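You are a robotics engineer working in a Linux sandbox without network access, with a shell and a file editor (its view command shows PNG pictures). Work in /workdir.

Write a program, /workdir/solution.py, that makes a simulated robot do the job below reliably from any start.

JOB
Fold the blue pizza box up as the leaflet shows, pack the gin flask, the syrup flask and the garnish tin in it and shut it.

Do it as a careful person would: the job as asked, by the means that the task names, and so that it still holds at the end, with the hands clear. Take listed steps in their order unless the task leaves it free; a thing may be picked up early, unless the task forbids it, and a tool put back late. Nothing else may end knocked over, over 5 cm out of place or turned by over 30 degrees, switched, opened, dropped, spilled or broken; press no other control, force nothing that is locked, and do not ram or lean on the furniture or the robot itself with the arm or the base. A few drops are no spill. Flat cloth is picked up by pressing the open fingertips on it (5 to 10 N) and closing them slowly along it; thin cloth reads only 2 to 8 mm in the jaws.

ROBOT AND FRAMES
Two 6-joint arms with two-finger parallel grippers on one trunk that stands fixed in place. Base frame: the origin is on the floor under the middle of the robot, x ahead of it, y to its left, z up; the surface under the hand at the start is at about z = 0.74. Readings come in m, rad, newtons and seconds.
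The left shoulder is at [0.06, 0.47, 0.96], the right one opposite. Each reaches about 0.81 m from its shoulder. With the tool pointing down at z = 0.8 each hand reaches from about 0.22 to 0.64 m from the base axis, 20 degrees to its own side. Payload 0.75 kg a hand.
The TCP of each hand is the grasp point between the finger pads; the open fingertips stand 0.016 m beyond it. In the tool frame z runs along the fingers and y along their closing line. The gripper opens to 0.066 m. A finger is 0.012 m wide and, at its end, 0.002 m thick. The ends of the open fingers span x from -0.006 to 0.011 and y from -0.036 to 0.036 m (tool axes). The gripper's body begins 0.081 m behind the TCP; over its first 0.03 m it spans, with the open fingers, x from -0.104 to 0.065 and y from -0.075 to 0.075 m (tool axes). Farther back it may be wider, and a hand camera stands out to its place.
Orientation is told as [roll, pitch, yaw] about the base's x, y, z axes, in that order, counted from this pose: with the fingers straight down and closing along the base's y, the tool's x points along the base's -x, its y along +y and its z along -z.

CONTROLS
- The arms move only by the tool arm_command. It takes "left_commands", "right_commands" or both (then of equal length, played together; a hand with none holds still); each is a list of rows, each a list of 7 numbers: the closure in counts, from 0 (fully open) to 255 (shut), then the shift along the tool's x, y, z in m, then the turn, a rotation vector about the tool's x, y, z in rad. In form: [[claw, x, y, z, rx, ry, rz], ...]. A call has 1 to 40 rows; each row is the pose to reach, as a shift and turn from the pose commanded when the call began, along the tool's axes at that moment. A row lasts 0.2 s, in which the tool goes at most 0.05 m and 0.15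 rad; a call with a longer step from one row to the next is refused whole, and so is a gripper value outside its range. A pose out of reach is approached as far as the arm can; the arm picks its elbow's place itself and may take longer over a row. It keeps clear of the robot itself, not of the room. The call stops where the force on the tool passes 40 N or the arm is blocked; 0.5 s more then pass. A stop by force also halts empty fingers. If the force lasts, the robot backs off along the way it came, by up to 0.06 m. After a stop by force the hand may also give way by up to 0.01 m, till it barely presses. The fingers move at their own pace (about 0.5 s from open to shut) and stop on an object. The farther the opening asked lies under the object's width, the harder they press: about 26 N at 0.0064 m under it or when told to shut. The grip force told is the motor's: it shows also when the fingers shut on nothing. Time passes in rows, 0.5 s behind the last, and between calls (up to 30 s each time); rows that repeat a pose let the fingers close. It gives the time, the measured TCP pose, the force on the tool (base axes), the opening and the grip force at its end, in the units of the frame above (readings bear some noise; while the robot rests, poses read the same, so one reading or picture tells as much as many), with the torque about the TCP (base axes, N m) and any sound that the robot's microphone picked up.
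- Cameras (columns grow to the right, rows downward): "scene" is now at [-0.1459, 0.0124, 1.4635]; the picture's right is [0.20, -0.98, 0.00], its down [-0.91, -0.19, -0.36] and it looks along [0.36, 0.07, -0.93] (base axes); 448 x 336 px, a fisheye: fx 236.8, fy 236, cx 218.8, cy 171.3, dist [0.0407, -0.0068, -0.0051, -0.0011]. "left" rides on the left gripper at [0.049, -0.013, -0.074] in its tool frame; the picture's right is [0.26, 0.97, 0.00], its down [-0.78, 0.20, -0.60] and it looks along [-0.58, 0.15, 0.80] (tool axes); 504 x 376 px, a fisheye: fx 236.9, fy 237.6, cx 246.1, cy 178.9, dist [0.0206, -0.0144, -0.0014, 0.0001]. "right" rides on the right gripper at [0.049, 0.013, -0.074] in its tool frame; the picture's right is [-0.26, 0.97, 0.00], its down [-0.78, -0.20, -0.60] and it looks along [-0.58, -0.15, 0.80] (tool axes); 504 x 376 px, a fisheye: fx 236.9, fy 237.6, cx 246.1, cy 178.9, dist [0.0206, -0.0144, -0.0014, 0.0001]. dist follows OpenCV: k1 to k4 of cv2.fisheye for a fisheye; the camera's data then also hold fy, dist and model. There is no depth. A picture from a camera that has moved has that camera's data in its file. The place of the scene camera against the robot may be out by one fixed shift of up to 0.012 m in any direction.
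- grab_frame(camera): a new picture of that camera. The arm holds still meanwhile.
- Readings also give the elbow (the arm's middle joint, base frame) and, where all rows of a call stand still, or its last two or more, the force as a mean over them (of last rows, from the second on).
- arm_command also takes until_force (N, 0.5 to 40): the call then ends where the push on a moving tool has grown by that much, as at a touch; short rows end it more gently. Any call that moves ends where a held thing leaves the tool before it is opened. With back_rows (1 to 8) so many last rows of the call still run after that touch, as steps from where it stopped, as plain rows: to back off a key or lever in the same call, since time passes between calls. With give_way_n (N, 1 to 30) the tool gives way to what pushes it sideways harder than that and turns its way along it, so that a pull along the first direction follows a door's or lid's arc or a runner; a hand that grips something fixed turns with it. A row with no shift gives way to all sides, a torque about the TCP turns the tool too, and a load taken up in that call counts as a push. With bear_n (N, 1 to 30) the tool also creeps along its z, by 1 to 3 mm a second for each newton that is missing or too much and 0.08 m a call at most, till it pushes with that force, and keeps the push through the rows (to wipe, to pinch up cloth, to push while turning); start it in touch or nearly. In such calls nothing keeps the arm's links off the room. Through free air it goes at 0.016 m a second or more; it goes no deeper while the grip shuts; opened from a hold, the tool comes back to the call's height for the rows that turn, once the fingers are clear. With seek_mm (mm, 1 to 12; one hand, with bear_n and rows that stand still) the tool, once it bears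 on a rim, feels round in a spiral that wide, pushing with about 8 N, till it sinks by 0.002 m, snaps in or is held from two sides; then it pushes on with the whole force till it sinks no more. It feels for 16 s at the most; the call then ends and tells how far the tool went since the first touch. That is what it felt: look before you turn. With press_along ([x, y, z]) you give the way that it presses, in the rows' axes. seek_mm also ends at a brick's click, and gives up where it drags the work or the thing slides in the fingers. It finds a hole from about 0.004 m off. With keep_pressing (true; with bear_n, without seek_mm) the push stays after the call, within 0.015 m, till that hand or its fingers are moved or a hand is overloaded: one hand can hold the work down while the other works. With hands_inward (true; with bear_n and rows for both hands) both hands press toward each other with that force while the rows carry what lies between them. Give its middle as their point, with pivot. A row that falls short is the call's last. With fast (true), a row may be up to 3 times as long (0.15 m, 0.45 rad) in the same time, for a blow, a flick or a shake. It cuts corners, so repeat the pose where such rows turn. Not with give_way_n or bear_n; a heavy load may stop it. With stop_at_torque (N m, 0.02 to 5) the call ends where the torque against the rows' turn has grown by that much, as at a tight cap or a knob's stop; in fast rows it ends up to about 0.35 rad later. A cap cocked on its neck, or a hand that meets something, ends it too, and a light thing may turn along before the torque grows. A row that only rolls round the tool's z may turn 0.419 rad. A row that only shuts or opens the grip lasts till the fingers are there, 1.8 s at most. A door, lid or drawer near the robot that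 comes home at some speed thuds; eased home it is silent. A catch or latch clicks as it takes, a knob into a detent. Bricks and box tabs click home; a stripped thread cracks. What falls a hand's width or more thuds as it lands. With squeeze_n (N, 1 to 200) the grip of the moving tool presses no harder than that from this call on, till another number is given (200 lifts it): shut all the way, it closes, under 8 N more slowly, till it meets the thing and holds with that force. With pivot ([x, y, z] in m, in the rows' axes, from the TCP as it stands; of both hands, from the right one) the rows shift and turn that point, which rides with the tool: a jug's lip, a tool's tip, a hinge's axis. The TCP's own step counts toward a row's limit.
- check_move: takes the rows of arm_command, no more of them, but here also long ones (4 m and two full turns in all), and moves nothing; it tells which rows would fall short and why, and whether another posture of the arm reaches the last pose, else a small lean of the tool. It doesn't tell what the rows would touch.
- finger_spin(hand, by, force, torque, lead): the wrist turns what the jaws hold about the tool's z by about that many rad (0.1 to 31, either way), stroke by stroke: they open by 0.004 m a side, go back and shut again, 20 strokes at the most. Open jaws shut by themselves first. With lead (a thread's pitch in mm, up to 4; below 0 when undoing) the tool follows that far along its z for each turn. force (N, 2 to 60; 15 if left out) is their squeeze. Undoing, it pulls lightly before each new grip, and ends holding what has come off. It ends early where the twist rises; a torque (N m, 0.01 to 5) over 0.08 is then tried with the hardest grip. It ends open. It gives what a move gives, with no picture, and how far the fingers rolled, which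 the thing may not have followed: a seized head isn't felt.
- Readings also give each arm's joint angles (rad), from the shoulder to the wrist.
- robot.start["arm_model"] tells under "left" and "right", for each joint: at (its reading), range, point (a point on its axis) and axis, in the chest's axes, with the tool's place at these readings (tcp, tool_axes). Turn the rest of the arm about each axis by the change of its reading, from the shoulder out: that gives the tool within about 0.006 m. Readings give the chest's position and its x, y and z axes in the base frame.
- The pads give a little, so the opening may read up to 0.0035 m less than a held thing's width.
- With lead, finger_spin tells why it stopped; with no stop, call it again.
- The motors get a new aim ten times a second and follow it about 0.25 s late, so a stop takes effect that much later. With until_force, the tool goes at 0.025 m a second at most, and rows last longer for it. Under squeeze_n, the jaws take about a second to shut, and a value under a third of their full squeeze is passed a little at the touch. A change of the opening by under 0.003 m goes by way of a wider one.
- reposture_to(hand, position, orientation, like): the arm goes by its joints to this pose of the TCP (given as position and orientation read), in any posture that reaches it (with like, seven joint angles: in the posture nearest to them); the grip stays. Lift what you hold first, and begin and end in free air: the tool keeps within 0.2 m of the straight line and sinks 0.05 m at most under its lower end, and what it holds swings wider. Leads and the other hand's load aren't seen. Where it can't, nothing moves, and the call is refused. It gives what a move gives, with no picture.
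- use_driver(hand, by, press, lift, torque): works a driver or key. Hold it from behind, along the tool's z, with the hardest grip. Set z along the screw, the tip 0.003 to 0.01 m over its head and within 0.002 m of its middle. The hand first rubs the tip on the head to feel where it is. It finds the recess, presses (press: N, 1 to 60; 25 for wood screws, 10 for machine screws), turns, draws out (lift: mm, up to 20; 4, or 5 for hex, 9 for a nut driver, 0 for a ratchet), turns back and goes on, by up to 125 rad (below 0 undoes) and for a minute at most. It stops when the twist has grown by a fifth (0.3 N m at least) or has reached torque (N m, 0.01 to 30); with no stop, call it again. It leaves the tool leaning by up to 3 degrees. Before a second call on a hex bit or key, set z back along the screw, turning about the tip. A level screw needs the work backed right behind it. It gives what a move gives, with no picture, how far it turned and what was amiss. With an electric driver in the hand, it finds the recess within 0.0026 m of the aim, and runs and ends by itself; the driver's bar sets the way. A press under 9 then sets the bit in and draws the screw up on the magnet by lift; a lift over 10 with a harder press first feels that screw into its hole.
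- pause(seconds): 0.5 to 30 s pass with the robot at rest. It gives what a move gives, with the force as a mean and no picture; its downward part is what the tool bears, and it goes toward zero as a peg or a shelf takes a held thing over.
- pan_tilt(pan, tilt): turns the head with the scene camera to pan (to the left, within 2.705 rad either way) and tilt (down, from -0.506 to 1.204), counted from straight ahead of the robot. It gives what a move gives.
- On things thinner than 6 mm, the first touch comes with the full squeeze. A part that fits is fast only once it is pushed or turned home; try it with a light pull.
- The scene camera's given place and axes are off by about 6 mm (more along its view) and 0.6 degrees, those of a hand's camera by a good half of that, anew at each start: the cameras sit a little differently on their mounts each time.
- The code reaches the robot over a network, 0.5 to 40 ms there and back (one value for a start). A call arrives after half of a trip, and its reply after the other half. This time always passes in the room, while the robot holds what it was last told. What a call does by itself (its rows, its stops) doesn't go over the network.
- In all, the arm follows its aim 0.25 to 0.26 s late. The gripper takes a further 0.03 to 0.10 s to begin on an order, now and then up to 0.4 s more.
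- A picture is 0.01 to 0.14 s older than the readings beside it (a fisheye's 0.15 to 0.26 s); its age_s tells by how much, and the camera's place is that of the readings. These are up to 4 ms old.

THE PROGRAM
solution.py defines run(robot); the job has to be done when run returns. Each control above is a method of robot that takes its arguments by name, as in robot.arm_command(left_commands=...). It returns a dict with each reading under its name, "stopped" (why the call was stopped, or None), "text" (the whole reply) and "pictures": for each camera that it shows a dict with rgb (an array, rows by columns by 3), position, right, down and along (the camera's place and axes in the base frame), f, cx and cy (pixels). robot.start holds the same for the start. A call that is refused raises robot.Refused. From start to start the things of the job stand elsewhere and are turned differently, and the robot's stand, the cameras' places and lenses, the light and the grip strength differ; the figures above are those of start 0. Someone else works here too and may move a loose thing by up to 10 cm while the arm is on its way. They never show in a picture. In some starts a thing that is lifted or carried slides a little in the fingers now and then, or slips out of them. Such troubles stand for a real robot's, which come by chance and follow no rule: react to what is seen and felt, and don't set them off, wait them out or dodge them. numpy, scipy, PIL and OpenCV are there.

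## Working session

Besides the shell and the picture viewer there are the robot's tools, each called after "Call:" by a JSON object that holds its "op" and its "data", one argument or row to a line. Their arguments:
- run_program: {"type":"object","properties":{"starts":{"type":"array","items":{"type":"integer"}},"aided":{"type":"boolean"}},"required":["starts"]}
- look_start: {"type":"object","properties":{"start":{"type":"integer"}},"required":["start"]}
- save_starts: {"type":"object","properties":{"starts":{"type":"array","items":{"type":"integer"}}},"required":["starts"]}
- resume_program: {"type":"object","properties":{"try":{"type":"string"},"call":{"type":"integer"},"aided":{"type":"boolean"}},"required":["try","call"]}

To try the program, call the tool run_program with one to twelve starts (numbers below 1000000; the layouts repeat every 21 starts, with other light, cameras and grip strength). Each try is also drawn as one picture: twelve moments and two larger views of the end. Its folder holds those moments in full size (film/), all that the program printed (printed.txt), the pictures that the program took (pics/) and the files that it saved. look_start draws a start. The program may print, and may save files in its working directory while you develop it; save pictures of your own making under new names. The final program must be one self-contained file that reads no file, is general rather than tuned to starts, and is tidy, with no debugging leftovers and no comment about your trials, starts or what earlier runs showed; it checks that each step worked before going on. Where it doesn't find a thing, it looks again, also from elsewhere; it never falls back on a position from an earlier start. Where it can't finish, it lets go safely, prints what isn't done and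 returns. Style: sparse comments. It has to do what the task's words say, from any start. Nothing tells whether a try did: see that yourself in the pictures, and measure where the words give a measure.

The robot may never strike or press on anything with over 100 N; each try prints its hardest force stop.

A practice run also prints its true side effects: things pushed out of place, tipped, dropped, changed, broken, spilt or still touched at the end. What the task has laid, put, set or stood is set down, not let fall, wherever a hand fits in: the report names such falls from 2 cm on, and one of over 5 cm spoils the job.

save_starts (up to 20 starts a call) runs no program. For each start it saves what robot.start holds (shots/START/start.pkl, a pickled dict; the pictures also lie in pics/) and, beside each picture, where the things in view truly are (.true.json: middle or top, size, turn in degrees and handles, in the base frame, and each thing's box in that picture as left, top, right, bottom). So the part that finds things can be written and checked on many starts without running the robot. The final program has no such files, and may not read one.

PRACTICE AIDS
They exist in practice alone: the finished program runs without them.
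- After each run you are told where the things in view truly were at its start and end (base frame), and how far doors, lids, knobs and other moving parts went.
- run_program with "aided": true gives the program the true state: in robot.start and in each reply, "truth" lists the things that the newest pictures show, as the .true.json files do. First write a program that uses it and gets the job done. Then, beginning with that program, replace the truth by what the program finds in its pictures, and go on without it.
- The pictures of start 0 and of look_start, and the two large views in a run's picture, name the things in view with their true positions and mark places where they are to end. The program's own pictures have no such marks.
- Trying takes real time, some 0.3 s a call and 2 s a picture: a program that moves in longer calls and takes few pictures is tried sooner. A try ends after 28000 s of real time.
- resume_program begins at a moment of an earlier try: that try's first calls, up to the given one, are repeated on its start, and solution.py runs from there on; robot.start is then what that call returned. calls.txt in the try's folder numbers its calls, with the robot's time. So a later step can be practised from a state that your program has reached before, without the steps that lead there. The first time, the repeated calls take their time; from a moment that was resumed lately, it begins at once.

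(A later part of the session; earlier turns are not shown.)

Call:
{"op": "run_program", "data": {
  "starts": [36,39,21,24,33,38,22,25],
  "aided": true
}}

```text
start 36: the program ran to its end; ended at 1154 s after 630 calls; force stops 1, the hardest at 40 N; side effects: none; picture: runs/087_start36/film.png
truly, at the start (base frame, m): blue pizza box middle [0.363, -0.332, 0.741], turned 174.0 degrees; gin flask middle [0.411, 0.114, 0.751], turned 103.0 degrees; blue pizza box inside top [0.363, -0.334, 0.743], turned 174.0 degrees; syrup flask middle [0.588, -0.061, 0.751], turned -165.0 degrees; garnish tin middle [0.412, -0.07, 0.752], turned -99.0 degrees; blue pizza box back wall middle [0.351, -0.454, 0.741], turned to -0.0 degrees (shut 90.0, open 0.0); blue pizza box left side middle [0.48, -0.345, 0.741], turned to 0.0 degrees (shut 90.0, open 0.0); blue pizza box left back ear middle [0.467, -0.466, 0.741], turned to 0.0 degrees (shut 90.0, open 0.0); blue pizza box right side middle [0.247, -0.32, 0.741], turned to 0.0 degrees (shut 90.0, open 0.0); blue pizza box right back ear middle [0.234, -0.441, 0.741], turned to 0.0 degrees (shut 90.0, open 0.0); blue pizza box front wall middle [0.376, -0.211, 0.741], turned to -0.0 degrees (shut 90.0, open 0.0); blue pizza box inner wall middle [0.382, -0.154, 0.741], turned to 0.0 degrees (shut 90.0, open 0.0); blue pizza box lid middle [0.338, -0.57, 0.741], turned to 0.0 degrees (shut 90.0, open 0.0); blue pizza box left front ear middle [0.492, -0.223, 0.741], turned to -0.0 degrees (shut 90.0, open 0.0); blue pizza box wall top middle [0.379, -0.182, 0.741], turned to -0.0 degrees (shut 90.0, open 0.0); blue pizza box left lid wing middle [0.445, -0.585, 0.741], turned to 0.0 degrees (shut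 90.0, open 0.0)
truly, at the end (base frame, m): blue pizza box middle [0.357, -0.042, 0.741], turned -178.0 degrees; blue pizza box inside top [0.357, -0.044, 0.743], turned -178.0 degrees; riser tube middle [0.49, 0.43, 0.831], turned -90.0 degrees; blue pizza box wall top middle [0.353, 0.051, 0.793], turned to 82.5 degrees (shut 90.0, open 0.0); siphon spout middle [0.492, 0.33, 0.778], turned -90.0 degrees; blue pizza box front wall middle [0.353, 0.054, 0.767], turned to 89.5 degrees (shut 90.0, open 0.0); soda charger middle [0.49, 0.38, 0.778], turned -90.0 degrees; blue pizza box inner wall middle [0.353, 0.047, 0.768], turned to 96.7 degrees (shut 90.0, open 0.0); drying block middle [0.49, 0.38, 0.76], turned -90.0 degrees; blue pizza box back wall middle [0.361, -0.139, 0.767], turned to 90.5 degrees (shut 90.0, open 0.0)
truly, parts that move: blue pizza box back wall turns from 90 (shut) to 0 (open) degrees: -0 at the start, -2.7 to 90.6 on the way, 90.5 at the end; blue pizza box left side turns from 90 (shut) to 0 (open) degrees: 0 at the start, 0 to 160.1 on the way, 90.9 at the end; blue pizza box left back ear turns from 90 (shut) to 0 (open) degrees: 0 at the start, -75.4 to 154.4 on the way, 91.7 at the end; blue pizza box right side turns from 90 (shut) to 0 (open) degrees: 0 at the start, 0 to 157.4 on the way, 90.1 at the end; blue pizza box right back ear turns from 90 (shut) to 0 (open) degrees: 0 at the start, -67.4 to 154.6 on the way, 91.8 at the end; blue pizza box front wall turns from 90 (shut) to 0 (open) degrees: -0 at the start, -3.7 to 90.5 on the way, 89.5 at the end; blue pizza box inner wall turns from 90 (shut) to 0 (open) degrees: 0 at the start, 0 to 109.4 on the way, 96.7 at the end; blue pizza box lid turns from 90 (shut) to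 0 (open) degrees: 0 at the start, -5.5 to 91.7 on the way, 91.7 at the end

start 39: the program ran to its end; ended at 1149 s after 609 calls; force stops 0; side effects: none; picture: runs/087_start39/film.png
truly, at the start (base frame, m): blue pizza box middle [0.359, -0.283, 0.741], turned 143.0 degrees; gin flask middle [0.335, -0.041, 0.751], turned 72.0 degrees; blue pizza box inside top [0.358, -0.285, 0.743], turned 143.0 degrees; syrup flask middle [0.375, 0.103, 0.751], turned 160.0 degrees; garnish tin middle [0.591, -0.045, 0.752], turned -87.0 degrees; blue pizza box left side middle [0.452, -0.355, 0.741], turned to 0.0 degrees (shut 90.0, open 0.0); blue pizza box left front ear middle [0.526, -0.258, 0.741], turned to -0.0 degrees (shut 90.0, open 0.0); blue pizza box left back ear middle [0.377, -0.451, 0.741], turned to 0.0 degrees (shut 90.0, open 0.0); leaflet middle [0.721, -0.311, 0.873], turned -97.0 degrees; blue pizza box front wall middle [0.433, -0.186, 0.741], turned to -0.0 degrees (shut 90.0, open 0.0); blue pizza box back wall middle [0.284, -0.38, 0.741], turned to -0.0 degrees (shut 90.0, open 0.0); blue pizza box right front ear middle [0.34, -0.115, 0.741], turned to -0.0 degrees (shut 90.0, open 0.0); blue pizza box wall top middle [0.451, -0.164, 0.741], turned to -0.0 degrees (shut 90.0, open 0.0); blue pizza box inner wall middle [0.468, -0.141, 0.741], turned to -0.0 degrees (shut 90.0, open 0.0); blue pizza box right side middle [0.266, -0.212, 0.741], turned to 0.0 degrees (shut 90.0, open 0.0); blue pizza box left lid wing middle [0.296, -0.541, 0.741], turned to 0.0 degrees (shut 90.0, open 0.0)
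truly, at the end (base frame, m): blue pizza box middle [0.362, -0.036, 0.741], turned -179.0 degrees; blue pizza box inside top [0.362, -0.038, 0.743], turned -179.0 degrees; riser tube middle [0.49, 0.43, 0.831], turned -90.0 degrees; blue pizza box wall top middle [0.361, 0.058, 0.793], turned to 82.1 degrees (shut 90.0, open 0.0); siphon spout middle [0.492, 0.33, 0.778], turned -90.0 degrees; blue pizza box front wall middle [0.361, 0.061, 0.767], turned to 89.5 degrees (shut 90.0, open 0.0); blue pizza box inner wall middle [0.361, 0.054, 0.768], turned to 97.1 degrees (shut 90.0, open 0.0); drying block middle [0.49, 0.38, 0.76], turned -90.0 degrees; blue pizza box back wall middle [0.364, -0.132, 0.767], turned to 90.5 degrees (shut 90.0, open 0.0)
truly, parts that move: blue pizza box left side turns from 90 (shut) to 0 (open) degrees: 0 at the start, 0 to 160.4 on the way, 89.5 at the end; blue pizza box left front ear turns from 90 (shut) to 0 (open) degrees: -0 at the start, -76.4 to 145.1 on the way, 89.6 at the end; blue pizza box left back ear turns from 90 (shut) to 0 (open) degrees: 0 at the start, -76.4 to 155.2 on the way, 92.3 at the end; blue pizza box front wall turns from 90 (shut) to 0 (open) degrees: -0 at the start, -2.8 to 90.5 on the way, 89.5 at the end; blue pizza box back wall turns from 90 (shut) to 0 (open) degrees: -0 at the start, -2.6 to 90.6 on the way, 90.5 at the end; blue pizza box right front ear turns from 90 (shut) to 0 (open) degrees: -0 at the start, -55.6 to 143.6 on the way, 89.6 at the end; blue pizza box wall top turns from 90 (shut) to 0 (open) degrees: -0 at the start, -0.2 to 98.3 on the way, 82.1 at the end; blue pizza box inner wall turns from 90 (shut) to 0 (open) degrees: -0 at the start, -0.2 to 109 on the way,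 97.1 at the end

start 21: the program ran to its end; ended at 996 s after 513 calls; force stops 0; side effects: none; picture: runs/087_start21/film.png
truly, at the start (base frame, m): blue pizza box middle [0.417, -0.132, 0.741], turned 143.0 degrees; gin flask middle [0.437, 0.146, 0.751], turned 98.0 degrees; blue pizza box inside top [0.416, -0.133, 0.743], turned 143.0 degrees; syrup flask middle [0.529, 0.156, 0.751], turned -178.0 degrees; garnish tin middle [0.31, 0.158, 0.752], turned 1.0 degrees; blue pizza box right side middle [0.324, -0.062, 0.741], turned to 0.0 degrees (shut 90.0, open 0.0); blue pizza box right back ear middle [0.251, -0.159, 0.741], turned to 0.0 degrees (shut 90.0, open 0.0); blue pizza box back wall middle [0.344, -0.23, 0.741], turned to -0.0 degrees (shut 90.0, open 0.0); blue pizza box right front ear middle [0.397, 0.036, 0.741], turned to -0.0 degrees (shut 90.0, open 0.0); blue pizza box front wall middle [0.491, -0.034, 0.741], turned to -0.0 degrees (shut 90.0, open 0.0); blue pizza box wall top middle [0.508, -0.011, 0.741], turned to -0.0 degrees (shut 90.0, open 0.0); blue pizza box left side middle [0.511, -0.202, 0.741], turned to 0.0 degrees (shut 90.0, open 0.0); blue pizza box right lid wing middle [0.186, -0.262, 0.741], turned to 0.0 degrees (shut 90.0, open 0.0); blue pizza box left back ear middle [0.438, -0.3, 0.741], turned to 0.0 degrees (shut 90.0, open 0.0); blue pizza box inner wall middle [0.525, 0.012, 0.741], turned to -0.0 degrees (shut 90.0, open 0.0); blue pizza box lid middle [0.274, -0.323, 0.741], turned to -0.0 degrees (shut 90.0, open 0.0)
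truly, at the end (base frame, m): blue pizza box middle [0.36, -0.031, 0.741], turned -179.0 degrees; blue pizza box inside top [0.36, -0.032, 0.743], turned -179.0 degrees; blue pizza box wall top middle [0.358, 0.063, 0.793], turned to 82.6 degrees (shut 90.0, open 0.0); blue pizza box front wall middle [0.358, 0.066, 0.767], turned to 89.5 degrees (shut 90.0, open 0.0); blue pizza box inner wall middle [0.358, 0.059, 0.768], turned to 96.6 degrees (shut 90.0, open 0.0); blue pizza box back wall middle [0.363, -0.127, 0.767], turned to 90.5 degrees (shut 90.0, open 0.0)
truly, parts that move: blue pizza box right side turns from 90 (shut) to 0 (open) degrees: 0 at the start, 0 to 156.2 on the way, 89.8 at the end; blue pizza box right back ear turns from 90 (shut) to 0 (open) degrees: 0 at the start, -63.7 to 155.4 on the way, 92.5 at the end; blue pizza box back wall turns from 90 (shut) to 0 (open) degrees: -0 at the start, -2.6 to 90.6 on the way, 90.5 at the end; blue pizza box right front ear turns from 90 (shut) to 0 (open) degrees: -0 at the start, -63.8 to 144.6 on the way, 89.6 at the end; blue pizza box front wall turns from 90 (shut) to 0 (open) degrees: -0 at the start, -4.3 to 90.5 on the way, 89.5 at the end; blue pizza box wall top turns from 90 (shut) to 0 (open) degrees: -0 at the start, -0.2 to 98.3 on the way, 82.6 at the end; blue pizza box left side turns from 90 (shut) to 0 (open) degrees: 0 at the start, 0 to 159.5 on the way, 89.9 at the end; blue pizza box right lid wing turns from 90 (shut) to 0 (open) degrees: 0 at the start, 0 to 116.1 on the way, 88 at the end

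start 24: the program ran to its end; ended at 965 s after 482 calls; force stops 0; side effects: none; picture: runs/087_start24/film.png
truly, at the start (base frame, m): blue pizza box middle [0.352, -0.12, 0.741], turned 174.0 degrees; gin flask middle [0.299, 0.174, 0.751], turned 25.0 degrees; blue pizza box inside top [0.352, -0.122, 0.743], turned 174.0 degrees; syrup flask middle [0.47, 0.218, 0.751], turned -167.0 degrees; garnish tin middle [0.309, 0.311, 0.752], turned 52.0 degrees; blue pizza box front wall middle [0.365, 0.002, 0.741], turned to -0.0 degrees (shut 90.0, open 0.0); blue pizza box wall top middle [0.368, 0.03, 0.741], turned to -0.0 degrees (shut 90.0, open 0.0); blue pizza box right side middle [0.236, -0.108, 0.741], turned to 0.0 degrees (shut 90.0, open 0.0); blue pizza box right front ear middle [0.248, 0.014, 0.741], turned to -0.0 degrees (shut 90.0, open 0.0); blue pizza box inner wall middle [0.371, 0.059, 0.741], turned to 0.0 degrees (shut 90.0, open 0.0); blue pizza box left side middle [0.469, -0.132, 0.741], turned to 0.0 degrees (shut 90.0, open 0.0); blue pizza box left front ear middle [0.481, -0.01, 0.741], turned to -0.0 degrees (shut 90.0, open 0.0); blue pizza box back wall middle [0.34, -0.242, 0.741], turned to -0.0 degrees (shut 90.0, open 0.0); blue pizza box right back ear middle [0.223, -0.229, 0.741], turned to 0.0 degrees (shut 90.0, open 0.0); siphon spout middle [0.442, 0.53, 0.778], turned -90.0 degrees; blue pizza box left back ear middle [0.456, -0.253, 0.741], turned to 0.0 degrees (shut 90.0, open 0.0)
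truly, at the end (base frame, m): blue pizza box middle [0.36, -0.038, 0.741], turned -179.0 degrees; blue pizza box inside top [0.36, -0.039, 0.743], turned -179.0 degrees; blue pizza box wall top middle [0.358, 0.056, 0.793], turned to 81.3 degrees (shut 90.0, open 0.0); blue pizza box front wall middle [0.358, 0.059, 0.767], turned to 89.5 degrees (shut 90.0, open 0.0); blue pizza box inner wall middle [0.359, 0.052, 0.768], turned to 97.8 degrees (shut 90.0, open 0.0); blue pizza box back wall middle [0.362, -0.134, 0.767], turned to 90.5 degrees (shut 90.0, open 0.0); siphon spout middle [0.442, 0.53, 0.778], turned -90.0 degrees
truly, parts that move: blue pizza box front wall turns from 90 (shut) to 0 (open) degrees: -0 at the start, -2.8 to 90.5 on the way, 89.5 at the end; blue pizza box wall top turns from 90 (shut) to 0 (open) degrees: -0 at the start, -0.1 to 98.5 on the way, 81.3 at the end; blue pizza box right side turns from 90 (shut) to 0 (open) degrees: 0 at the start, 0 to 156.8 on the way, 90.9 at the end; blue pizza box right front ear turns from 90 (shut) to 0 (open) degrees: -0 at the start, -64.6 to 144.7 on the way, 89.6 at the end; blue pizza box inner wall turns from 90 (shut) to 0 (open) degrees: 0 at the start, 0 to 109.1 on the way, 97.8 at the end; blue pizza box left side turns from 90 (shut) to 0 (open) degrees: 0 at the start, 0 to 159.8 on the way, 90 at the end; blue pizza box left front ear turns from 90 (shut) to 0 (open) degrees: -0 at the start, -74.2 to 143.9 on the way, 89.6 at the end; blue pizza box back wall turns from 90 (shut) to 0 (open) degrees: -0 at the start, -2.6 to 90.6 on the way, 90.5 at the end

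start 33: the program ran to its end; ended at 1028 s after 535 calls; force stops 0; side effects: none; picture: runs/087_start33/film.png
truly, at the start (base frame, m): blue pizza box middle [0.321, -0.162, 0.741], turned 170.0 degrees; gin flask middle [0.354, 0.23, 0.751], turned 14.0 degrees; blue pizza box inside top [0.32, -0.164, 0.743], turned 170.0 degrees; syrup flask middle [0.596, 0.126, 0.751], turned 80.0 degrees; garnish tin middle [0.452, 0.112, 0.752], turned 22.0 degrees; blue pizza box front wall middle [0.342, -0.041, 0.741], turned to -0.0 degrees (shut 90.0, open 0.0); blue pizza box wall top middle [0.347, -0.013, 0.741], turned to -0.0 degrees (shut 90.0, open 0.0); blue pizza box inner wall middle [0.352, 0.015, 0.741], turned to 0.0 degrees (shut 90.0, open 0.0); blue pizza box left side middle [0.436, -0.182, 0.741], turned to 0.0 degrees (shut 90.0, open 0.0); blue pizza box right side middle [0.205, -0.142, 0.741], turned to -0.0 degrees (shut 90.0, open 0.0); blue pizza box left front ear middle [0.457, -0.062, 0.741], turned to -0.0 degrees (shut 90.0, open 0.0); blue pizza box right front ear middle [0.227, -0.021, 0.741], turned to -0.0 degrees (shut 90.0, open 0.0); blue pizza box back wall middle [0.299, -0.282, 0.741], turned to -0.0 degrees (shut 90.0, open 0.0); blue pizza box left back ear middle [0.415, -0.302, 0.741], turned to 0.0 degrees (shut 90.0, open 0.0); blue pizza box right back ear middle [0.184, -0.262, 0.741], turned to 0.0 degrees (shut 90.0, open 0.0); blue pizza box lid middle [0.279, -0.398, 0.741], turned to 0.0 degrees (shut 90.0, open 0.0)
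truly, at the end (base frame, m): blue pizza box middle [0.359, -0.026, 0.741], turned -180.0 degrees; blue pizza box inside top [0.359, -0.027, 0.743], turned -180.0 degrees; blue pizza box wall top middle [0.359, 0.068, 0.793], turned to 82.4 degrees (shut 90.0, open 0.0); blue pizza box front wall middle [0.359, 0.071, 0.767], turned to 89.5 degrees (shut 90.0, open 0.0); blue pizza box inner wall middle [0.359, 0.064, 0.768], turned to 96.7 degrees (shut 90.0, open 0.0); siphon spout middle [0.492, 0.48, 0.778], turned -90.0 degrees; blue pizza box back wall middle [0.36, -0.122, 0.767], turned to 90.5 degrees (shut 90.0, open 0.0)
truly, parts that move: blue pizza box front wall turns from 90 (shut) to 0 (open) degrees: -0 at the start, -5.1 to 90.5 on the way, 89.5 at the end; blue pizza box wall top turns from 90 (shut) to 0 (open) degrees: -0 at the start, -0.2 to 98.4 on the way, 82.4 at the end; blue pizza box inner wall turns from 90 (shut) to 0 (open) degrees: 0 at the start, 0 to 110 on the way, 96.7 at the end; blue pizza box left side turns from 90 (shut) to 0 (open) degrees: 0 at the start, 0 to 160 on the way, 89.7 at the end; blue pizza box right side turns from 90 (shut) to 0 (open) degrees: -0 at the start, -0 to 156.7 on the way, 89.5 at the end; blue pizza box left front ear turns from 90 (shut) to 0 (open) degrees: -0 at the start, -75.3 to 136.9 on the way, 89.6 at the end; blue pizza box right front ear turns from 90 (shut) to 0 (open) degrees: -0 at the start, -64.4 to 144.2 on the way, 89.6 at the end; blue pizza box back wall turns from 90 (shut) to 0 (open) degrees: -0 at the start, -2.6 to 90.6 on the way, 90.5 at the end

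start 38: the program ran to its end; ended at 1062 s after 562 calls; force stops 0; side effects: none; picture: runs/087_start38/film.png
truly, at the start (base frame, m): blue pizza box middle [0.37, -0.305, 0.741], turned -151.0 degrees; gin flask middle [0.338, -0.016, 0.751], turned -109.0 degrees; blue pizza box inside top [0.371, -0.307, 0.743], turned -151.0 degrees; syrup flask middle [0.527, 0.112, 0.751], turned 76.0 degrees; garnish tin middle [0.449, 0.031, 0.752], turned -33.0 degrees; blue pizza box back wall middle [0.429, -0.412, 0.741], turned to -0.0 degrees (shut 90.0, open 0.0); blue pizza box right side middle [0.267, -0.361, 0.741], turned to 0.0 degrees (shut 90.0, open 0.0); blue pizza box left side middle [0.472, -0.249, 0.741], turned to 0.0 degrees (shut 90.0, open 0.0); blue pizza box right back ear middle [0.326, -0.468, 0.741], turned to 0.0 degrees (shut 90.0, open 0.0); blue pizza box left back ear middle [0.531, -0.355, 0.741], turned to 0.0 degrees (shut 90.0, open 0.0); blue pizza box front wall middle [0.311, -0.198, 0.741], turned to -0.0 degrees (shut 90.0, open 0.0); blue pizza box wall top middle [0.297, -0.173, 0.741], turned to -0.0 degrees (shut 90.0, open 0.0); blue pizza box right front ear middle [0.208, -0.254, 0.741], turned to -0.0 degrees (shut 90.0, open 0.0); blue pizza box lid middle [0.485, -0.515, 0.741], turned to 0.0 degrees (shut 90.0, open 0.0); blue pizza box left front ear middle [0.413, -0.141, 0.741], turned to -0.0 degrees (shut 90.0, open 0.0); blue pizza box inner wall middle [0.283, -0.148, 0.741], turned to 0.0 degrees (shut 90.0, open 0.0)
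truly, at the end (base frame, m): blue pizza box middle [0.362, -0.035, 0.741], turned -179.0 degrees; blue pizza box inside top [0.362, -0.037, 0.743], turned -179.0 degrees; blue pizza box wall top middle [0.359, 0.058, 0.793], turned to 83.9 degrees (shut 90.0, open 0.0); riser tube middle [0.49, 0.48, 0.831], turned -90.0 degrees; siphon spout middle [0.492, 0.38, 0.778], turned -90.0 degrees; blue pizza box front wall middle [0.359, 0.062, 0.767], turned to 89.5 degrees (shut 90.0, open 0.0); blue pizza box inner wall middle [0.36, 0.054, 0.768], turned to 95.2 degrees (shut 90.0, open 0.0); blue pizza box back wall middle [0.364, -0.132, 0.767], turned to 90.5 degrees (shut 90.0, open 0.0); drying block middle [0.49, 0.43, 0.76], turned -90.0 degrees
truly, parts that move: blue pizza box back wall turns from 90 (shut) to 0 (open) degrees: -0 at the start, -2.6 to 90.6 on the way, 90.5 at the end; blue pizza box right side turns from 90 (shut) to 0 (open) degrees: 0 at the start, 0 to 158.5 on the way, 90.6 at the end; blue pizza box left side turns from 90 (shut) to 0 (open) degrees: 0 at the start, 0 to 160.4 on the way, 90.6 at the end; blue pizza box right back ear turns from 90 (shut) to 0 (open) degrees: 0 at the start, -70.2 to 155 on the way, 92.2 at the end; blue pizza box left back ear turns from 90 (shut) to 0 (open) degrees: 0 at the start, -76.9 to 155.6 on the way, 92.6 at the end; blue pizza box front wall turns from 90 (shut) to 0 (open) degrees: -0 at the start, -4.4 to 90.5 on the way, 89.5 at the end; blue pizza box wall top turns from 90 (shut) to 0 (open) degrees: -0 at the start, -0.3 to 98.2 on the way, 83.9 at the end; blue pizza box right front ear turns from 90 (shut) to 0 (open) degrees: -0 at the start, -70.2 to 142.1 on the way, 89.6 at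 the end

start 22: the program ran to its end; ended at 1135 s after 610 calls; force stops 0; side effects: none; picture: runs/087_start22/film.png
truly, at the start (base frame, m): blue pizza box middle [0.417, -0.133, 0.741], turned -163.0 degrees; gin flask middle [0.307, 0.113, 0.751], turned 31.0 degrees; blue pizza box inside top [0.418, -0.134, 0.743], turned -163.0 degrees; syrup flask middle [0.411, 0.203, 0.751], turned -164.0 degrees; garnish tin middle [0.555, 0.18, 0.752], turned 32.0 degrees; blue pizza box right side middle [0.305, -0.168, 0.741], turned to 0.0 degrees (shut 90.0, open 0.0); blue pizza box right front ear middle [0.269, -0.051, 0.741], turned to -0.0 degrees (shut 90.0, open 0.0); blue pizza box front wall middle [0.381, -0.016, 0.741], turned to -0.0 degrees (shut 90.0, open 0.0); blue pizza box wall top middle [0.372, 0.012, 0.741], turned to -0.0 degrees (shut 90.0, open 0.0); blue pizza box inner wall middle [0.363, 0.039, 0.741], turned to 0.0 degrees (shut 90.0, open 0.0); blue pizza box right back ear middle [0.342, -0.284, 0.741], turned to 0.0 degrees (shut 90.0, open 0.0); blue pizza box back wall middle [0.454, -0.249, 0.741], turned to -0.0 degrees (shut 90.0, open 0.0); blue pizza box left side middle [0.529, -0.098, 0.741], turned to 0.0 degrees (shut 90.0, open 0.0); blue pizza box left front ear middle [0.492, 0.019, 0.741], turned to -0.0 degrees (shut 90.0, open 0.0); blue pizza box left back ear middle [0.565, -0.214, 0.741], turned to 0.0 degrees (shut 90.0, open 0.0); blue pizza box right lid wing middle [0.388, -0.396, 0.741], turned to 0.0 degrees (shut 90.0, open 0.0)
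truly, at the end (base frame, m): blue pizza box middle [0.362, -0.036, 0.741], turned -175.0 degrees; blue pizza box inside top [0.362, -0.037, 0.743], turned -175.0 degrees; blue pizza box wall top middle [0.355, 0.057, 0.793], turned to 82.1 degrees (shut 90.0, open 0.0); blue pizza box front wall middle [0.355, 0.061, 0.767], turned to 89.5 degrees (shut 90.0, open 0.0); blue pizza box inner wall middle [0.355, 0.054, 0.768], turned to 97.0 degrees (shut 90.0, open 0.0); blue pizza box back wall middle [0.37, -0.132, 0.767], turned to 90.4 degrees (shut 90.0, open 0.0)
truly, parts that move: blue pizza box right side turns from 90 (shut) to 0 (open) degrees: 0 at the start, 0 to 158.2 on the way, 90.5 at the end; blue pizza box right front ear turns from 90 (shut) to 0 (open) degrees: -0 at the start, -69.3 to 143.5 on the way, 89.6 at the end; blue pizza box front wall turns from 90 (shut) to 0 (open) degrees: -0 at the start, -4.8 to 90.5 on the way, 89.5 at the end; blue pizza box wall top turns from 90 (shut) to 0 (open) degrees: -0 at the start, -0.3 to 98.5 on the way, 82.1 at the end; blue pizza box inner wall turns from 90 (shut) to 0 (open) degrees: 0 at the start, 0 to 109.6 on the way, 97 at the end; blue pizza box right back ear turns from 90 (shut) to 0 (open) degrees: 0 at the start, -69.2 to 155.8 on the way, 92.5 at the end; blue pizza box back wall turns from 90 (shut) to 0 (open) degrees: -0 at the start, -2.7 to 90.6 on the way, 90.4 at the end; blue pizza box left side turns from 90 (shut) to 0 (open) degrees: 0 at the start, 0 to 159.8 on the way, 89.9 at the end

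start 25: the program ran to its end; ended at 1080 s after 582 calls; force stops 1, the hardest at 40 N; side effects: none; picture: runs/087_start25/film.png
truly, at the start (base frame, m): blue pizza box middle [0.473, -0.176, 0.741], turned -161.0 degrees; gin flask middle [0.303, 0.151, 0.751], turned -132.0 degrees; blue pizza box inside top [0.474, -0.177, 0.743], turned -161.0 degrees; syrup flask middle [0.417, 0.061, 0.751], turned -45.0 degrees; garnish tin middle [0.536, 0.184, 0.752], turned 85.0 degrees; blue pizza box right side middle [0.363, -0.214, 0.741], turned to 0.0 degrees (shut 90.0, open 0.0); blue pizza box right front ear middle [0.323, -0.098, 0.741], turned to -0.0 degrees (shut 90.0, open 0.0); blue pizza box right back ear middle [0.403, -0.329, 0.741], turned to 0.0 degrees (shut 90.0, open 0.0); blue pizza box inner wall middle [0.414, -0.006, 0.741], turned to 0.0 degrees (shut 90.0, open 0.0); blue pizza box front wall middle [0.433, -0.06, 0.741], turned to -0.0 degrees (shut 90.0, open 0.0); blue pizza box back wall middle [0.513, -0.291, 0.741], turned to -0.0 degrees (shut 90.0, open 0.0); blue pizza box wall top middle [0.424, -0.033, 0.741], turned to -0.0 degrees (shut 90.0, open 0.0); blue pizza box left side middle [0.584, -0.137, 0.741], turned to 0.0 degrees (shut 90.0, open 0.0); blue pizza box right lid wing middle [0.452, -0.44, 0.741], turned to 0.0 degrees (shut 90.0, open 0.0); blue pizza box left front ear middle [0.544, -0.021, 0.741], turned to -0.0 degrees (shut 90.0, open 0.0); blue pizza box left back ear middle [0.624, -0.252, 0.741], turned to 0.0 degrees (shut 90.0, open 0.0)
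truly, at the end (base frame, m): blue pizza box middle [0.367, -0.033, 0.741], turned -179.0 degrees; blue pizza box inside top [0.367, -0.035, 0.743], turned -179.0 degrees; blue pizza box wall top middle [0.365, 0.06, 0.793], turned to 84.1 degrees (shut 90.0, open 0.0); blue pizza box front wall middle [0.365, 0.063, 0.767], turned to 89.5 degrees (shut 90.0, open 0.0); blue pizza box inner wall middle [0.365, 0.056, 0.768], turned to 95.1 degrees (shut 90.0, open 0.0); siphon spout middle [0.492, 0.43, 0.778], turned -90.0 degrees; riser tube middle [0.49, 0.53, 0.831], turned -90.0 degrees; soda charger middle [0.49, 0.48, 0.778], turned -90.0 degrees; blue pizza box back wall middle [0.368, -0.13, 0.767], turned to 90.5 degrees (shut 90.0, open 0.0)
truly, parts that move: blue pizza box right side turns from 90 (shut) to 0 (open) degrees: 0 at the start, 0 to 155.1 on the way, 90.4 at the end; blue pizza box right front ear turns from 90 (shut) to 0 (open) degrees: -0 at the start, -59.4 to 140.7 on the way, 89.6 at the end; blue pizza box right back ear turns from 90 (shut) to 0 (open) degrees: 0 at the start, -59.3 to 154.7 on the way, 92 at the end; blue pizza box inner wall turns from 90 (shut) to 0 (open) degrees: 0 at the start, 0 to 100.3 on the way, 95.1 at the end; blue pizza box front wall turns from 90 (shut) to 0 (open) degrees: -0 at the start, -3.2 to 90.5 on the way, 89.5 at the end; blue pizza box back wall turns from 90 (shut) to 0 (open) degrees: -0 at the start, -2.7 to 90.6 on the way, 90.5 at the end; blue pizza box wall top turns from 90 (shut) to 0 (open) degrees: -0 at the start, -0.3 to 98.5 on the way, 84.1 at the end; blue pizza box left side turns from 90 (shut) to 0 (open) degrees: 0 at the start, 0 to 159.9 on the way, 90 at the end
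```

```bash
cd /workdir && for d in runs/087*; do echo "== $d"; grep -E "FAILED|GAVE|CRASH|NO MATCH|!stopped|heard: .*(thud|crack)|^END|DONE" $d/out.txt | grep -v "held thing" | cut -c1-190; done; cat lid.py
```

```text
== runs/087_start21
   FAILED carry:68<pack:192 the left hand missed its hold
-- DONE t 996
END s-=90 e--=92 back=90 e-+=90 front=90 top=83 s+=90 w-=88 e+-=92 inner=97 lid=92 flap=96 w+=88 e++=90
== runs/087_start22
-- DONE t 1135
END s-=90 e-+=90 front=90 top=82 inner=97 e--=92 back=90 s+=90 e++=90 e+-=92 w-=88 lid=92 flap=92 w+=88
== runs/087_start24
-- DONE t 965
END front=90 top=81 s-=91 e-+=90 inner=98 s+=90 e++=90 back=90 e--=92 e+-=92 w-=88 flap=94 lid=92 w+=88
== runs/087_start25
#121 scoop:156<fold_side:184 r[143 -18 17] o60 f0.0 s+=0.0 box=360,-141,-6,0 !stopped in row 3 (left hand): the force on the tool passed its limit at 40 N (the readings are from after the st
-- DONE t 1080
END s-=90 e-+=90 e--=92 inner=95 front=90 back=90 top=84 s+=90 w-=88 e++=90 e+-=92 lid=92 w+=88 flap=96
== runs/087_start33
-- DONE t 1028
END front=90 top=82 inner=97 s+=90 s-=90 e++=90 e-+=90 back=90 e+-=92 e--=92 lid=92 w-=88 flap=95 w+=88
== runs/087_start36
#89 drag:65 r[-1 -65 4] o66 f0.1 box=368,-303,-6,0 !stopped in row 8 (right hand): the force on the tool passed its limit at 40 N (the readings are from after the stop); the commanded pose i
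-- DONE t 1154
END back=90 s+=91 e+-=92 s-=90 e--=92 front=90 inner=97 lid=92 e++=90 top=82 w+=88 e-+=90 w-=88 flap=96
== runs/087_start38
-- DONE t 1062
END back=90 s-=91 s+=91 e--=92 e+-=93 front=90 top=84 e-+=90 lid=92 e++=90 inner=95 w-=88 w+=88 flap=95
== runs/087_start39
-- DONE t 1149
END s+=90 e++=90 e+-=92 front=90 back=90 e-+=90 top=82 inner=97 s-=90 w+=88 lid=92 w-=88 e--=93 flap=95


def hold(g, place=LID_PLACE):
    """The left hand takes the tray by its front wall, if it has not, and keeps it at the place."""
    a = g.left
    if g.held is None:
        H = lambda z: hand([0, 93, z], aim(90, 0, 10))
        a.finger(0)
        a.go(g.B @ H(75), 0.045)
        B = g.look(a)
        a.move(B @ H(75), B @ H(24), step=0.012)
        a.pinch(0.005, 0.014)
        g.held = a.want
    g.B, g.held = station(place), station(place) @ np.linalg.inv(g.B) @ g.held
    a.move(g.held, step=0.008, turn=0.04)
    a.move(a.want, push=(0, 0, -4))
    a.rest()


def release(g):
    if g.held is not None:
        g.left.jaws(0.03)
        g.left.rise(0.06)
        g.held = None


def swung(yaw):
    """The lid's working place, turned about the middle of the front wall."""
    x, y, _ = LID_PLACE
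    return x + 0.093 * sin(yaw), y + 0.093 * (1 - cos(yaw)), yaw


def fold_back(g):
    """The left hand tips the tray to lift the lid's end; the right forks the lid there and swings it up."""
    a, holder = g.right, g.left
    g.park(a)
    hold(g)
    B, flat = g.B, holder.want
    a.finger(0)
    a.go(B @ hand([0, -135, 75], aim(0)), OPEN)
    A = g.look(a, needed=False)
    # An ear that stands out would meet the rising wall edge on.
    a.move(*[A @ hand([0, y, z], aim(0)) for y, z in ((-130, 22), (-81, 22), (-88, 70))], step=0.008)
    tipped = lambda t: B @ twist([0, 0, 0, -D(t), 0, 0], [0, 0.098, 0]) @ np.linalg.inv(B) @ flat
    arc = lambda t, r=208: A @ hand([0, -96.5 - r * cos(t), r * sin(t)], axes([0, sin(t - 14), cos(t - 14)], [0, cos(t - 14), -sin(t - 14)]), -33)
    a.finger(-33)
    a.go(pose([0, -0.125, 0.018]) @ arc(25), OPEN)
    more = max(0, 18 - 0.6 * g.angles['back'])
    holder.move(tipped(more / 2), tipped(more), turn=0.05)
    a.move(arc(25), step=0.015)
    holder.move(tipped(more / 2), tipped(-4), turn=0.05)
    holder.move(holder.want, push=(0, 0, -4))
    holder.rest()
    g.expect({'back': 35}, {'back': 15}, {'back': 0}, doubt=6)
    g.doubt['lid'] = 3
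    a.move(*map(arc, (32, 40, 50, 60, 70, 80, 90, 97)), step=0.015)
    g.pause(8)
    a.move(*map(arc, (85, 70, 55, 38)), arc(38, 310), step=0.025)
    g.look(a, needed=False)
    g.watch()


def fold_wing(g, s):
    """Turns the wing in a loose fork, so that the lid is left free."""
    a, part = g.right, ('wing', s)
    hold(g, swung(-3 if s > 0 else 10))
    z = np.array([-s * sin(12), cos(12), 0])
    R = axes([0, 0, 1], z)
    P = lambda t, slack=0, out=0: B @ panel_frames({**g.angles, part: t})[part] @ hand([112 * s, -313, 1.5] + (20 - out) * z, R @ Rz(-s * D(slack)))
    B, t0 = g.B, g.angles[part]
    a.finger(0)
    a.go(up(0.035) @ P(t0, 0, 60), 0.05)
    a.settle(up(0.035) @ P(t0, 0, 45))
    B, t0 = g.look(a), g.angles[part]
    a.move(P(t0, 0, 45), P(t0), step=0.012)
    a.jaws(0.009, 3)
    g.expect({part: 56}, {part: 28}, {part: t0})
    a.move(*[P(t, 21) for t in np.linspace(t0, 105, 9)], turn=0.08)
    g.pause(5)
    a.move(P(90, 21), P(75, 21), P(60, 5), turn=0.12)
    a.jaws(0.03)
    a.move(P(60, 0, 60), step=0.015)
    a.move(up(0.02) @ P(60, 0, 75), opening=OPEN)
    g.look(a)


def fold_flap(g):
    a = g.right
    hold(g)
    P = lambda t, out=0: B @ panel_frames({**g.angles, 'flap': t})['flap'] @ hand([0, -352 - out, 1.5], axes([0, 0, 1], [0, 1, 0]))
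    B, t0 = g.B, g.angles['flap']
    a.finger(0)
    a.go(up(0.035) @ P(t0, 55), OPEN)
    a.settle(up(0.035) @ P(t0, 40))
    B, t0 = g.look(a), g.angles['flap']
    a.move(P(t0, 40), P(t0), step=0.012)
    a.pinch()
    g.expect({'flap': 72}, {'flap': 35}, {'flap': t0})
    a.move(*map(P, np.linspace(t0, 124, 11)[1:]), turn=0.08)
    g.pause(10)
    a.move(P(110), P(95), P(75), turn=0.12)
    a.jaws(0.03)
    a.move(P(75, 45), step=0.015)
    g.watch()


def flatten_flap(g):
    """Squeezes the flap toward the lid, so that it springs back to no less than a right angle."""
    a = g.right
    hold(g)
    lid = lambda: B @ panel_frames(g.angles)['lid']
    P = lambda s, z, width, tilt=0: lid() @ hand([0, -330.8 + s, z], axes([0, -sin(tilt), cos(tilt)], [0, cos(tilt), sin(tilt)]), -width / 2)
    B = g.B
    a.finger(-33)
    a.go(P(-50, -15, 66, 20), OPEN)
    a.settle(P(-30, -15, 66, 20))
    B = g.look(a, needed=False)
    a.finger(-22)
    a.move(P(-25, -12, 44, 20), opening=0.044, hold=2)
    a.settle(P(-10, -12, 44, 20), 0.003)
    g.expect({'flap': 94}, {'flap': 72})
    a.move(P(5, -12, 44, 20), P(18, -9, 40, 20), P(30, -2, 32, 15), P(42, 3, 26, 8), opening=[0.044, 0.04, 0.032, 0.026], step=0.004, push=lid()[:3, 1] * 4)
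    a.finger(-9)
    a.move(P(48, 3, 22, 3), P(50, 3, 18), opening=[0.022, 0.017], step=0.003, hold=2)
    g.pause(10)
    a.finger(-33)
    a.move(P(50, -5, 66), opening=OPEN, step=0.008, hold=2)
    a.move(P(-30, -8, 66), P(-50, -8, 66), step=0.02)
    g.look(a, needed=False)


def lid_angles(t, bent=0):
    """How the back wall and the lid share a swing of t in all."""
    bend = max(bent, np.clip((t - 36) / 7, 0, 6))
    return {'back': min(90, t - bend), 'lid': max(bend, t - 90)}


def corner(t, x, s=1, off=0, bent=0):
    """One finger behind the lid, swung by t, and the other outside its wing at x."""
    F = panel_frames(lid_angles(t, bent))['lid']
    e = np.interp(t, (36, 90, 120, 180), (5, 15, 32, 50)) if s > 0 else 92
    R = axes(Rx(-D(max(t, 42))) @ [-60.2, 0, -27 * s], [0, cos(e), -sin(e)])
    return hand(apply(F, np.array([s * (x - 60), -267.6 + 20 * (s < 0), -off - 1]) / 1000) * 1000, R, 33 * s)


def from_front(x, y, z, dip):
    return hand([x, y, z], axes([1, 0, 0], [0, -cos(dip), -sin(dip)]))


def swing(g):
    return g.angles['back'] + g.angles['lid']


WINGS_IN = {('wing', 1): 88, ('wing', -1): 88}
SPRUNG = {'back': 46, 'lid': 22}


def tuck_wings(g):
    """Swings the lid over against a finger that stops the tray, and squeezes both wings in between the walls."""
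    a, b = g.right, g.left
    if not is_at(g, LID_PLACE, 0.012, 4):
        hold(g)
        release(g)
    b.finger(0)
    b.go(g.B @ from_front(25, 150, 80, 40), OPEN)
    b.settle(g.B @ from_front(25, 125, 50, 40))
    B = g.look(b)
    b.move(B @ from_front(25, 108, 36, 40), B @ from_front(25, 99, 36, 40), step=0.005)
    b.rest()
    A, t0, bent = g.B, swing(g), g.angles['lid']
    a.finger(33)
    a.go(pose([0, -0.1, 0.01]) @ A @ corner(t0, 116, 1, 15, bent), OPEN)
    a.move(A @ corner(t0, 116, 1, 15, bent), step=0.015)
    g.expect(lid_angles(124), lid_angles(136), SPRUNG, lid_angles(t0, bent), doubt=6)
    a.move(*[A @ corner(t, 116, bent=bent) for t in np.linspace(t0 + 5, 128, 8)], step=0.015)
    g.pause(5)
    b.move(*[B @ from_front(25, y, z, 40) for y, z in ((115, 38), (145, 90), (145, 220))], step=0.02)
    b.finger(-33)
    T = up(0.08) @ g.B @ corner(124, 125, -1, 5)
    b.go(pose([0, 0.06, 0]) @ T)
    b.move(T)
    B, t0 = g.look(b), swing(g)
    shift, turn = apart(g.B, A)
    if t0 < 112 or shift > 0.02 or turn > D(7):
        raise Failed('the lid did not come over squarely')
    A = A @ pose((corner(128, 116) - corner(t0, 116))[:3, 3] * [0, 1, 1])
    b.settle(up(0.02) @ B @ corner(t0, 125, -1))
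    b.move(B @ corner(t0, 125, -1), step=0.008)

    def both(way, x, inward, on, step):
        F = lambda s: B[:3, :3] @ [-s * inward, on * cos(way[0]), -on * sin(way[0])]
        together({a: ([A @ corner(t, x) for t in way], F(1)), b: ([B @ corner(t, x, -1) for t in way], F(-1))}, step)

    g.expect({**lid_angles(143), **WINGS_IN}, *[{**lid, **dict.fromkeys(WINGS_IN, 56)} for lid in (lid_angles(140), SPRUNG)], doubt=6)
    both([t0], 104, 1, 0.5, 0.004)
    both([t0], 76, 10, 0.5, 0.004)
    both(np.linspace(t0, 143, 5)[1:], 76, 10, 2, 0.005)
    both([143], 104, 0, 0, 0.008)
    b.rise(0.11)
    b.move(pose([0, 0.17, 0]) @ b.want)
    b.go(g.B @ hand([0, 170, 130], aim(0, 0, 20)))
    g.look(b)
    if not tucked(g):
        raise Failed('a wing stayed outside')


def tucked(g):
    return swing(g) > 134 and min(map(g.angles.get, WINGS_IN)) > 76


def shut(g):
    """Lowers the lid while the left fingertips steer its flap behind the front wall, and presses it home."""
    a, b = g.right, g.left
    a.finger(33)
    A = a.want @ np.linalg.inv(corner(143, 104))
    if a.parked():
        a.go(g.B @ corner(swing(g), 110, off=45), OPEN)
        A = g.look(a)
        a.move(A @ corner(swing(g), 110, off=10), step=0.01)
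    t0 = np.clip(swing(g), 158, 168)

    def steer(t, out=0):
        _, y, z = apply(panel_frames({**lid_angles(t), 'flap': 102})['flap'], [0, -0.359, 0]) * 1000
        return B @ from_front(0, y + out, max(z, 66), 25)

    B = g.B
    b.finger(0)
    a.move(*[A @ corner(t, 104) for t in np.linspace(swing(g), t0, 3)], step=0.008, push=(0, 0, -2))
    g.expect(lid_angles(t0), doubt=4)
    b.go(steer(t0, 70), OPEN)
    b.settle(steer(t0, 40))
    B = g.look(b, needed=False)
    b.move(steer(t0, 15), steer(t0), step=0.005)
    g.expect(lid_angles(179), lid_angles(166), doubt=4)
    way = np.linspace(t0, 171, 5)[1:]
    together({a: ([A @ corner(t, 104) for t in way], (0, 0, -4)), b: (list(map(steer, way)), (0, 0, 0))}, 0.004)
    b.move(steer(171, 25), up(0.04) @ steer(171, 70), step=0.01)
    a.move(A @ corner(176, 104), A @ corner(180, 108), push=(0, 0, -14), step=0.005)
    g.pause(10)
    a.rise(0.08)
    g.look(b)
    g.park()
```

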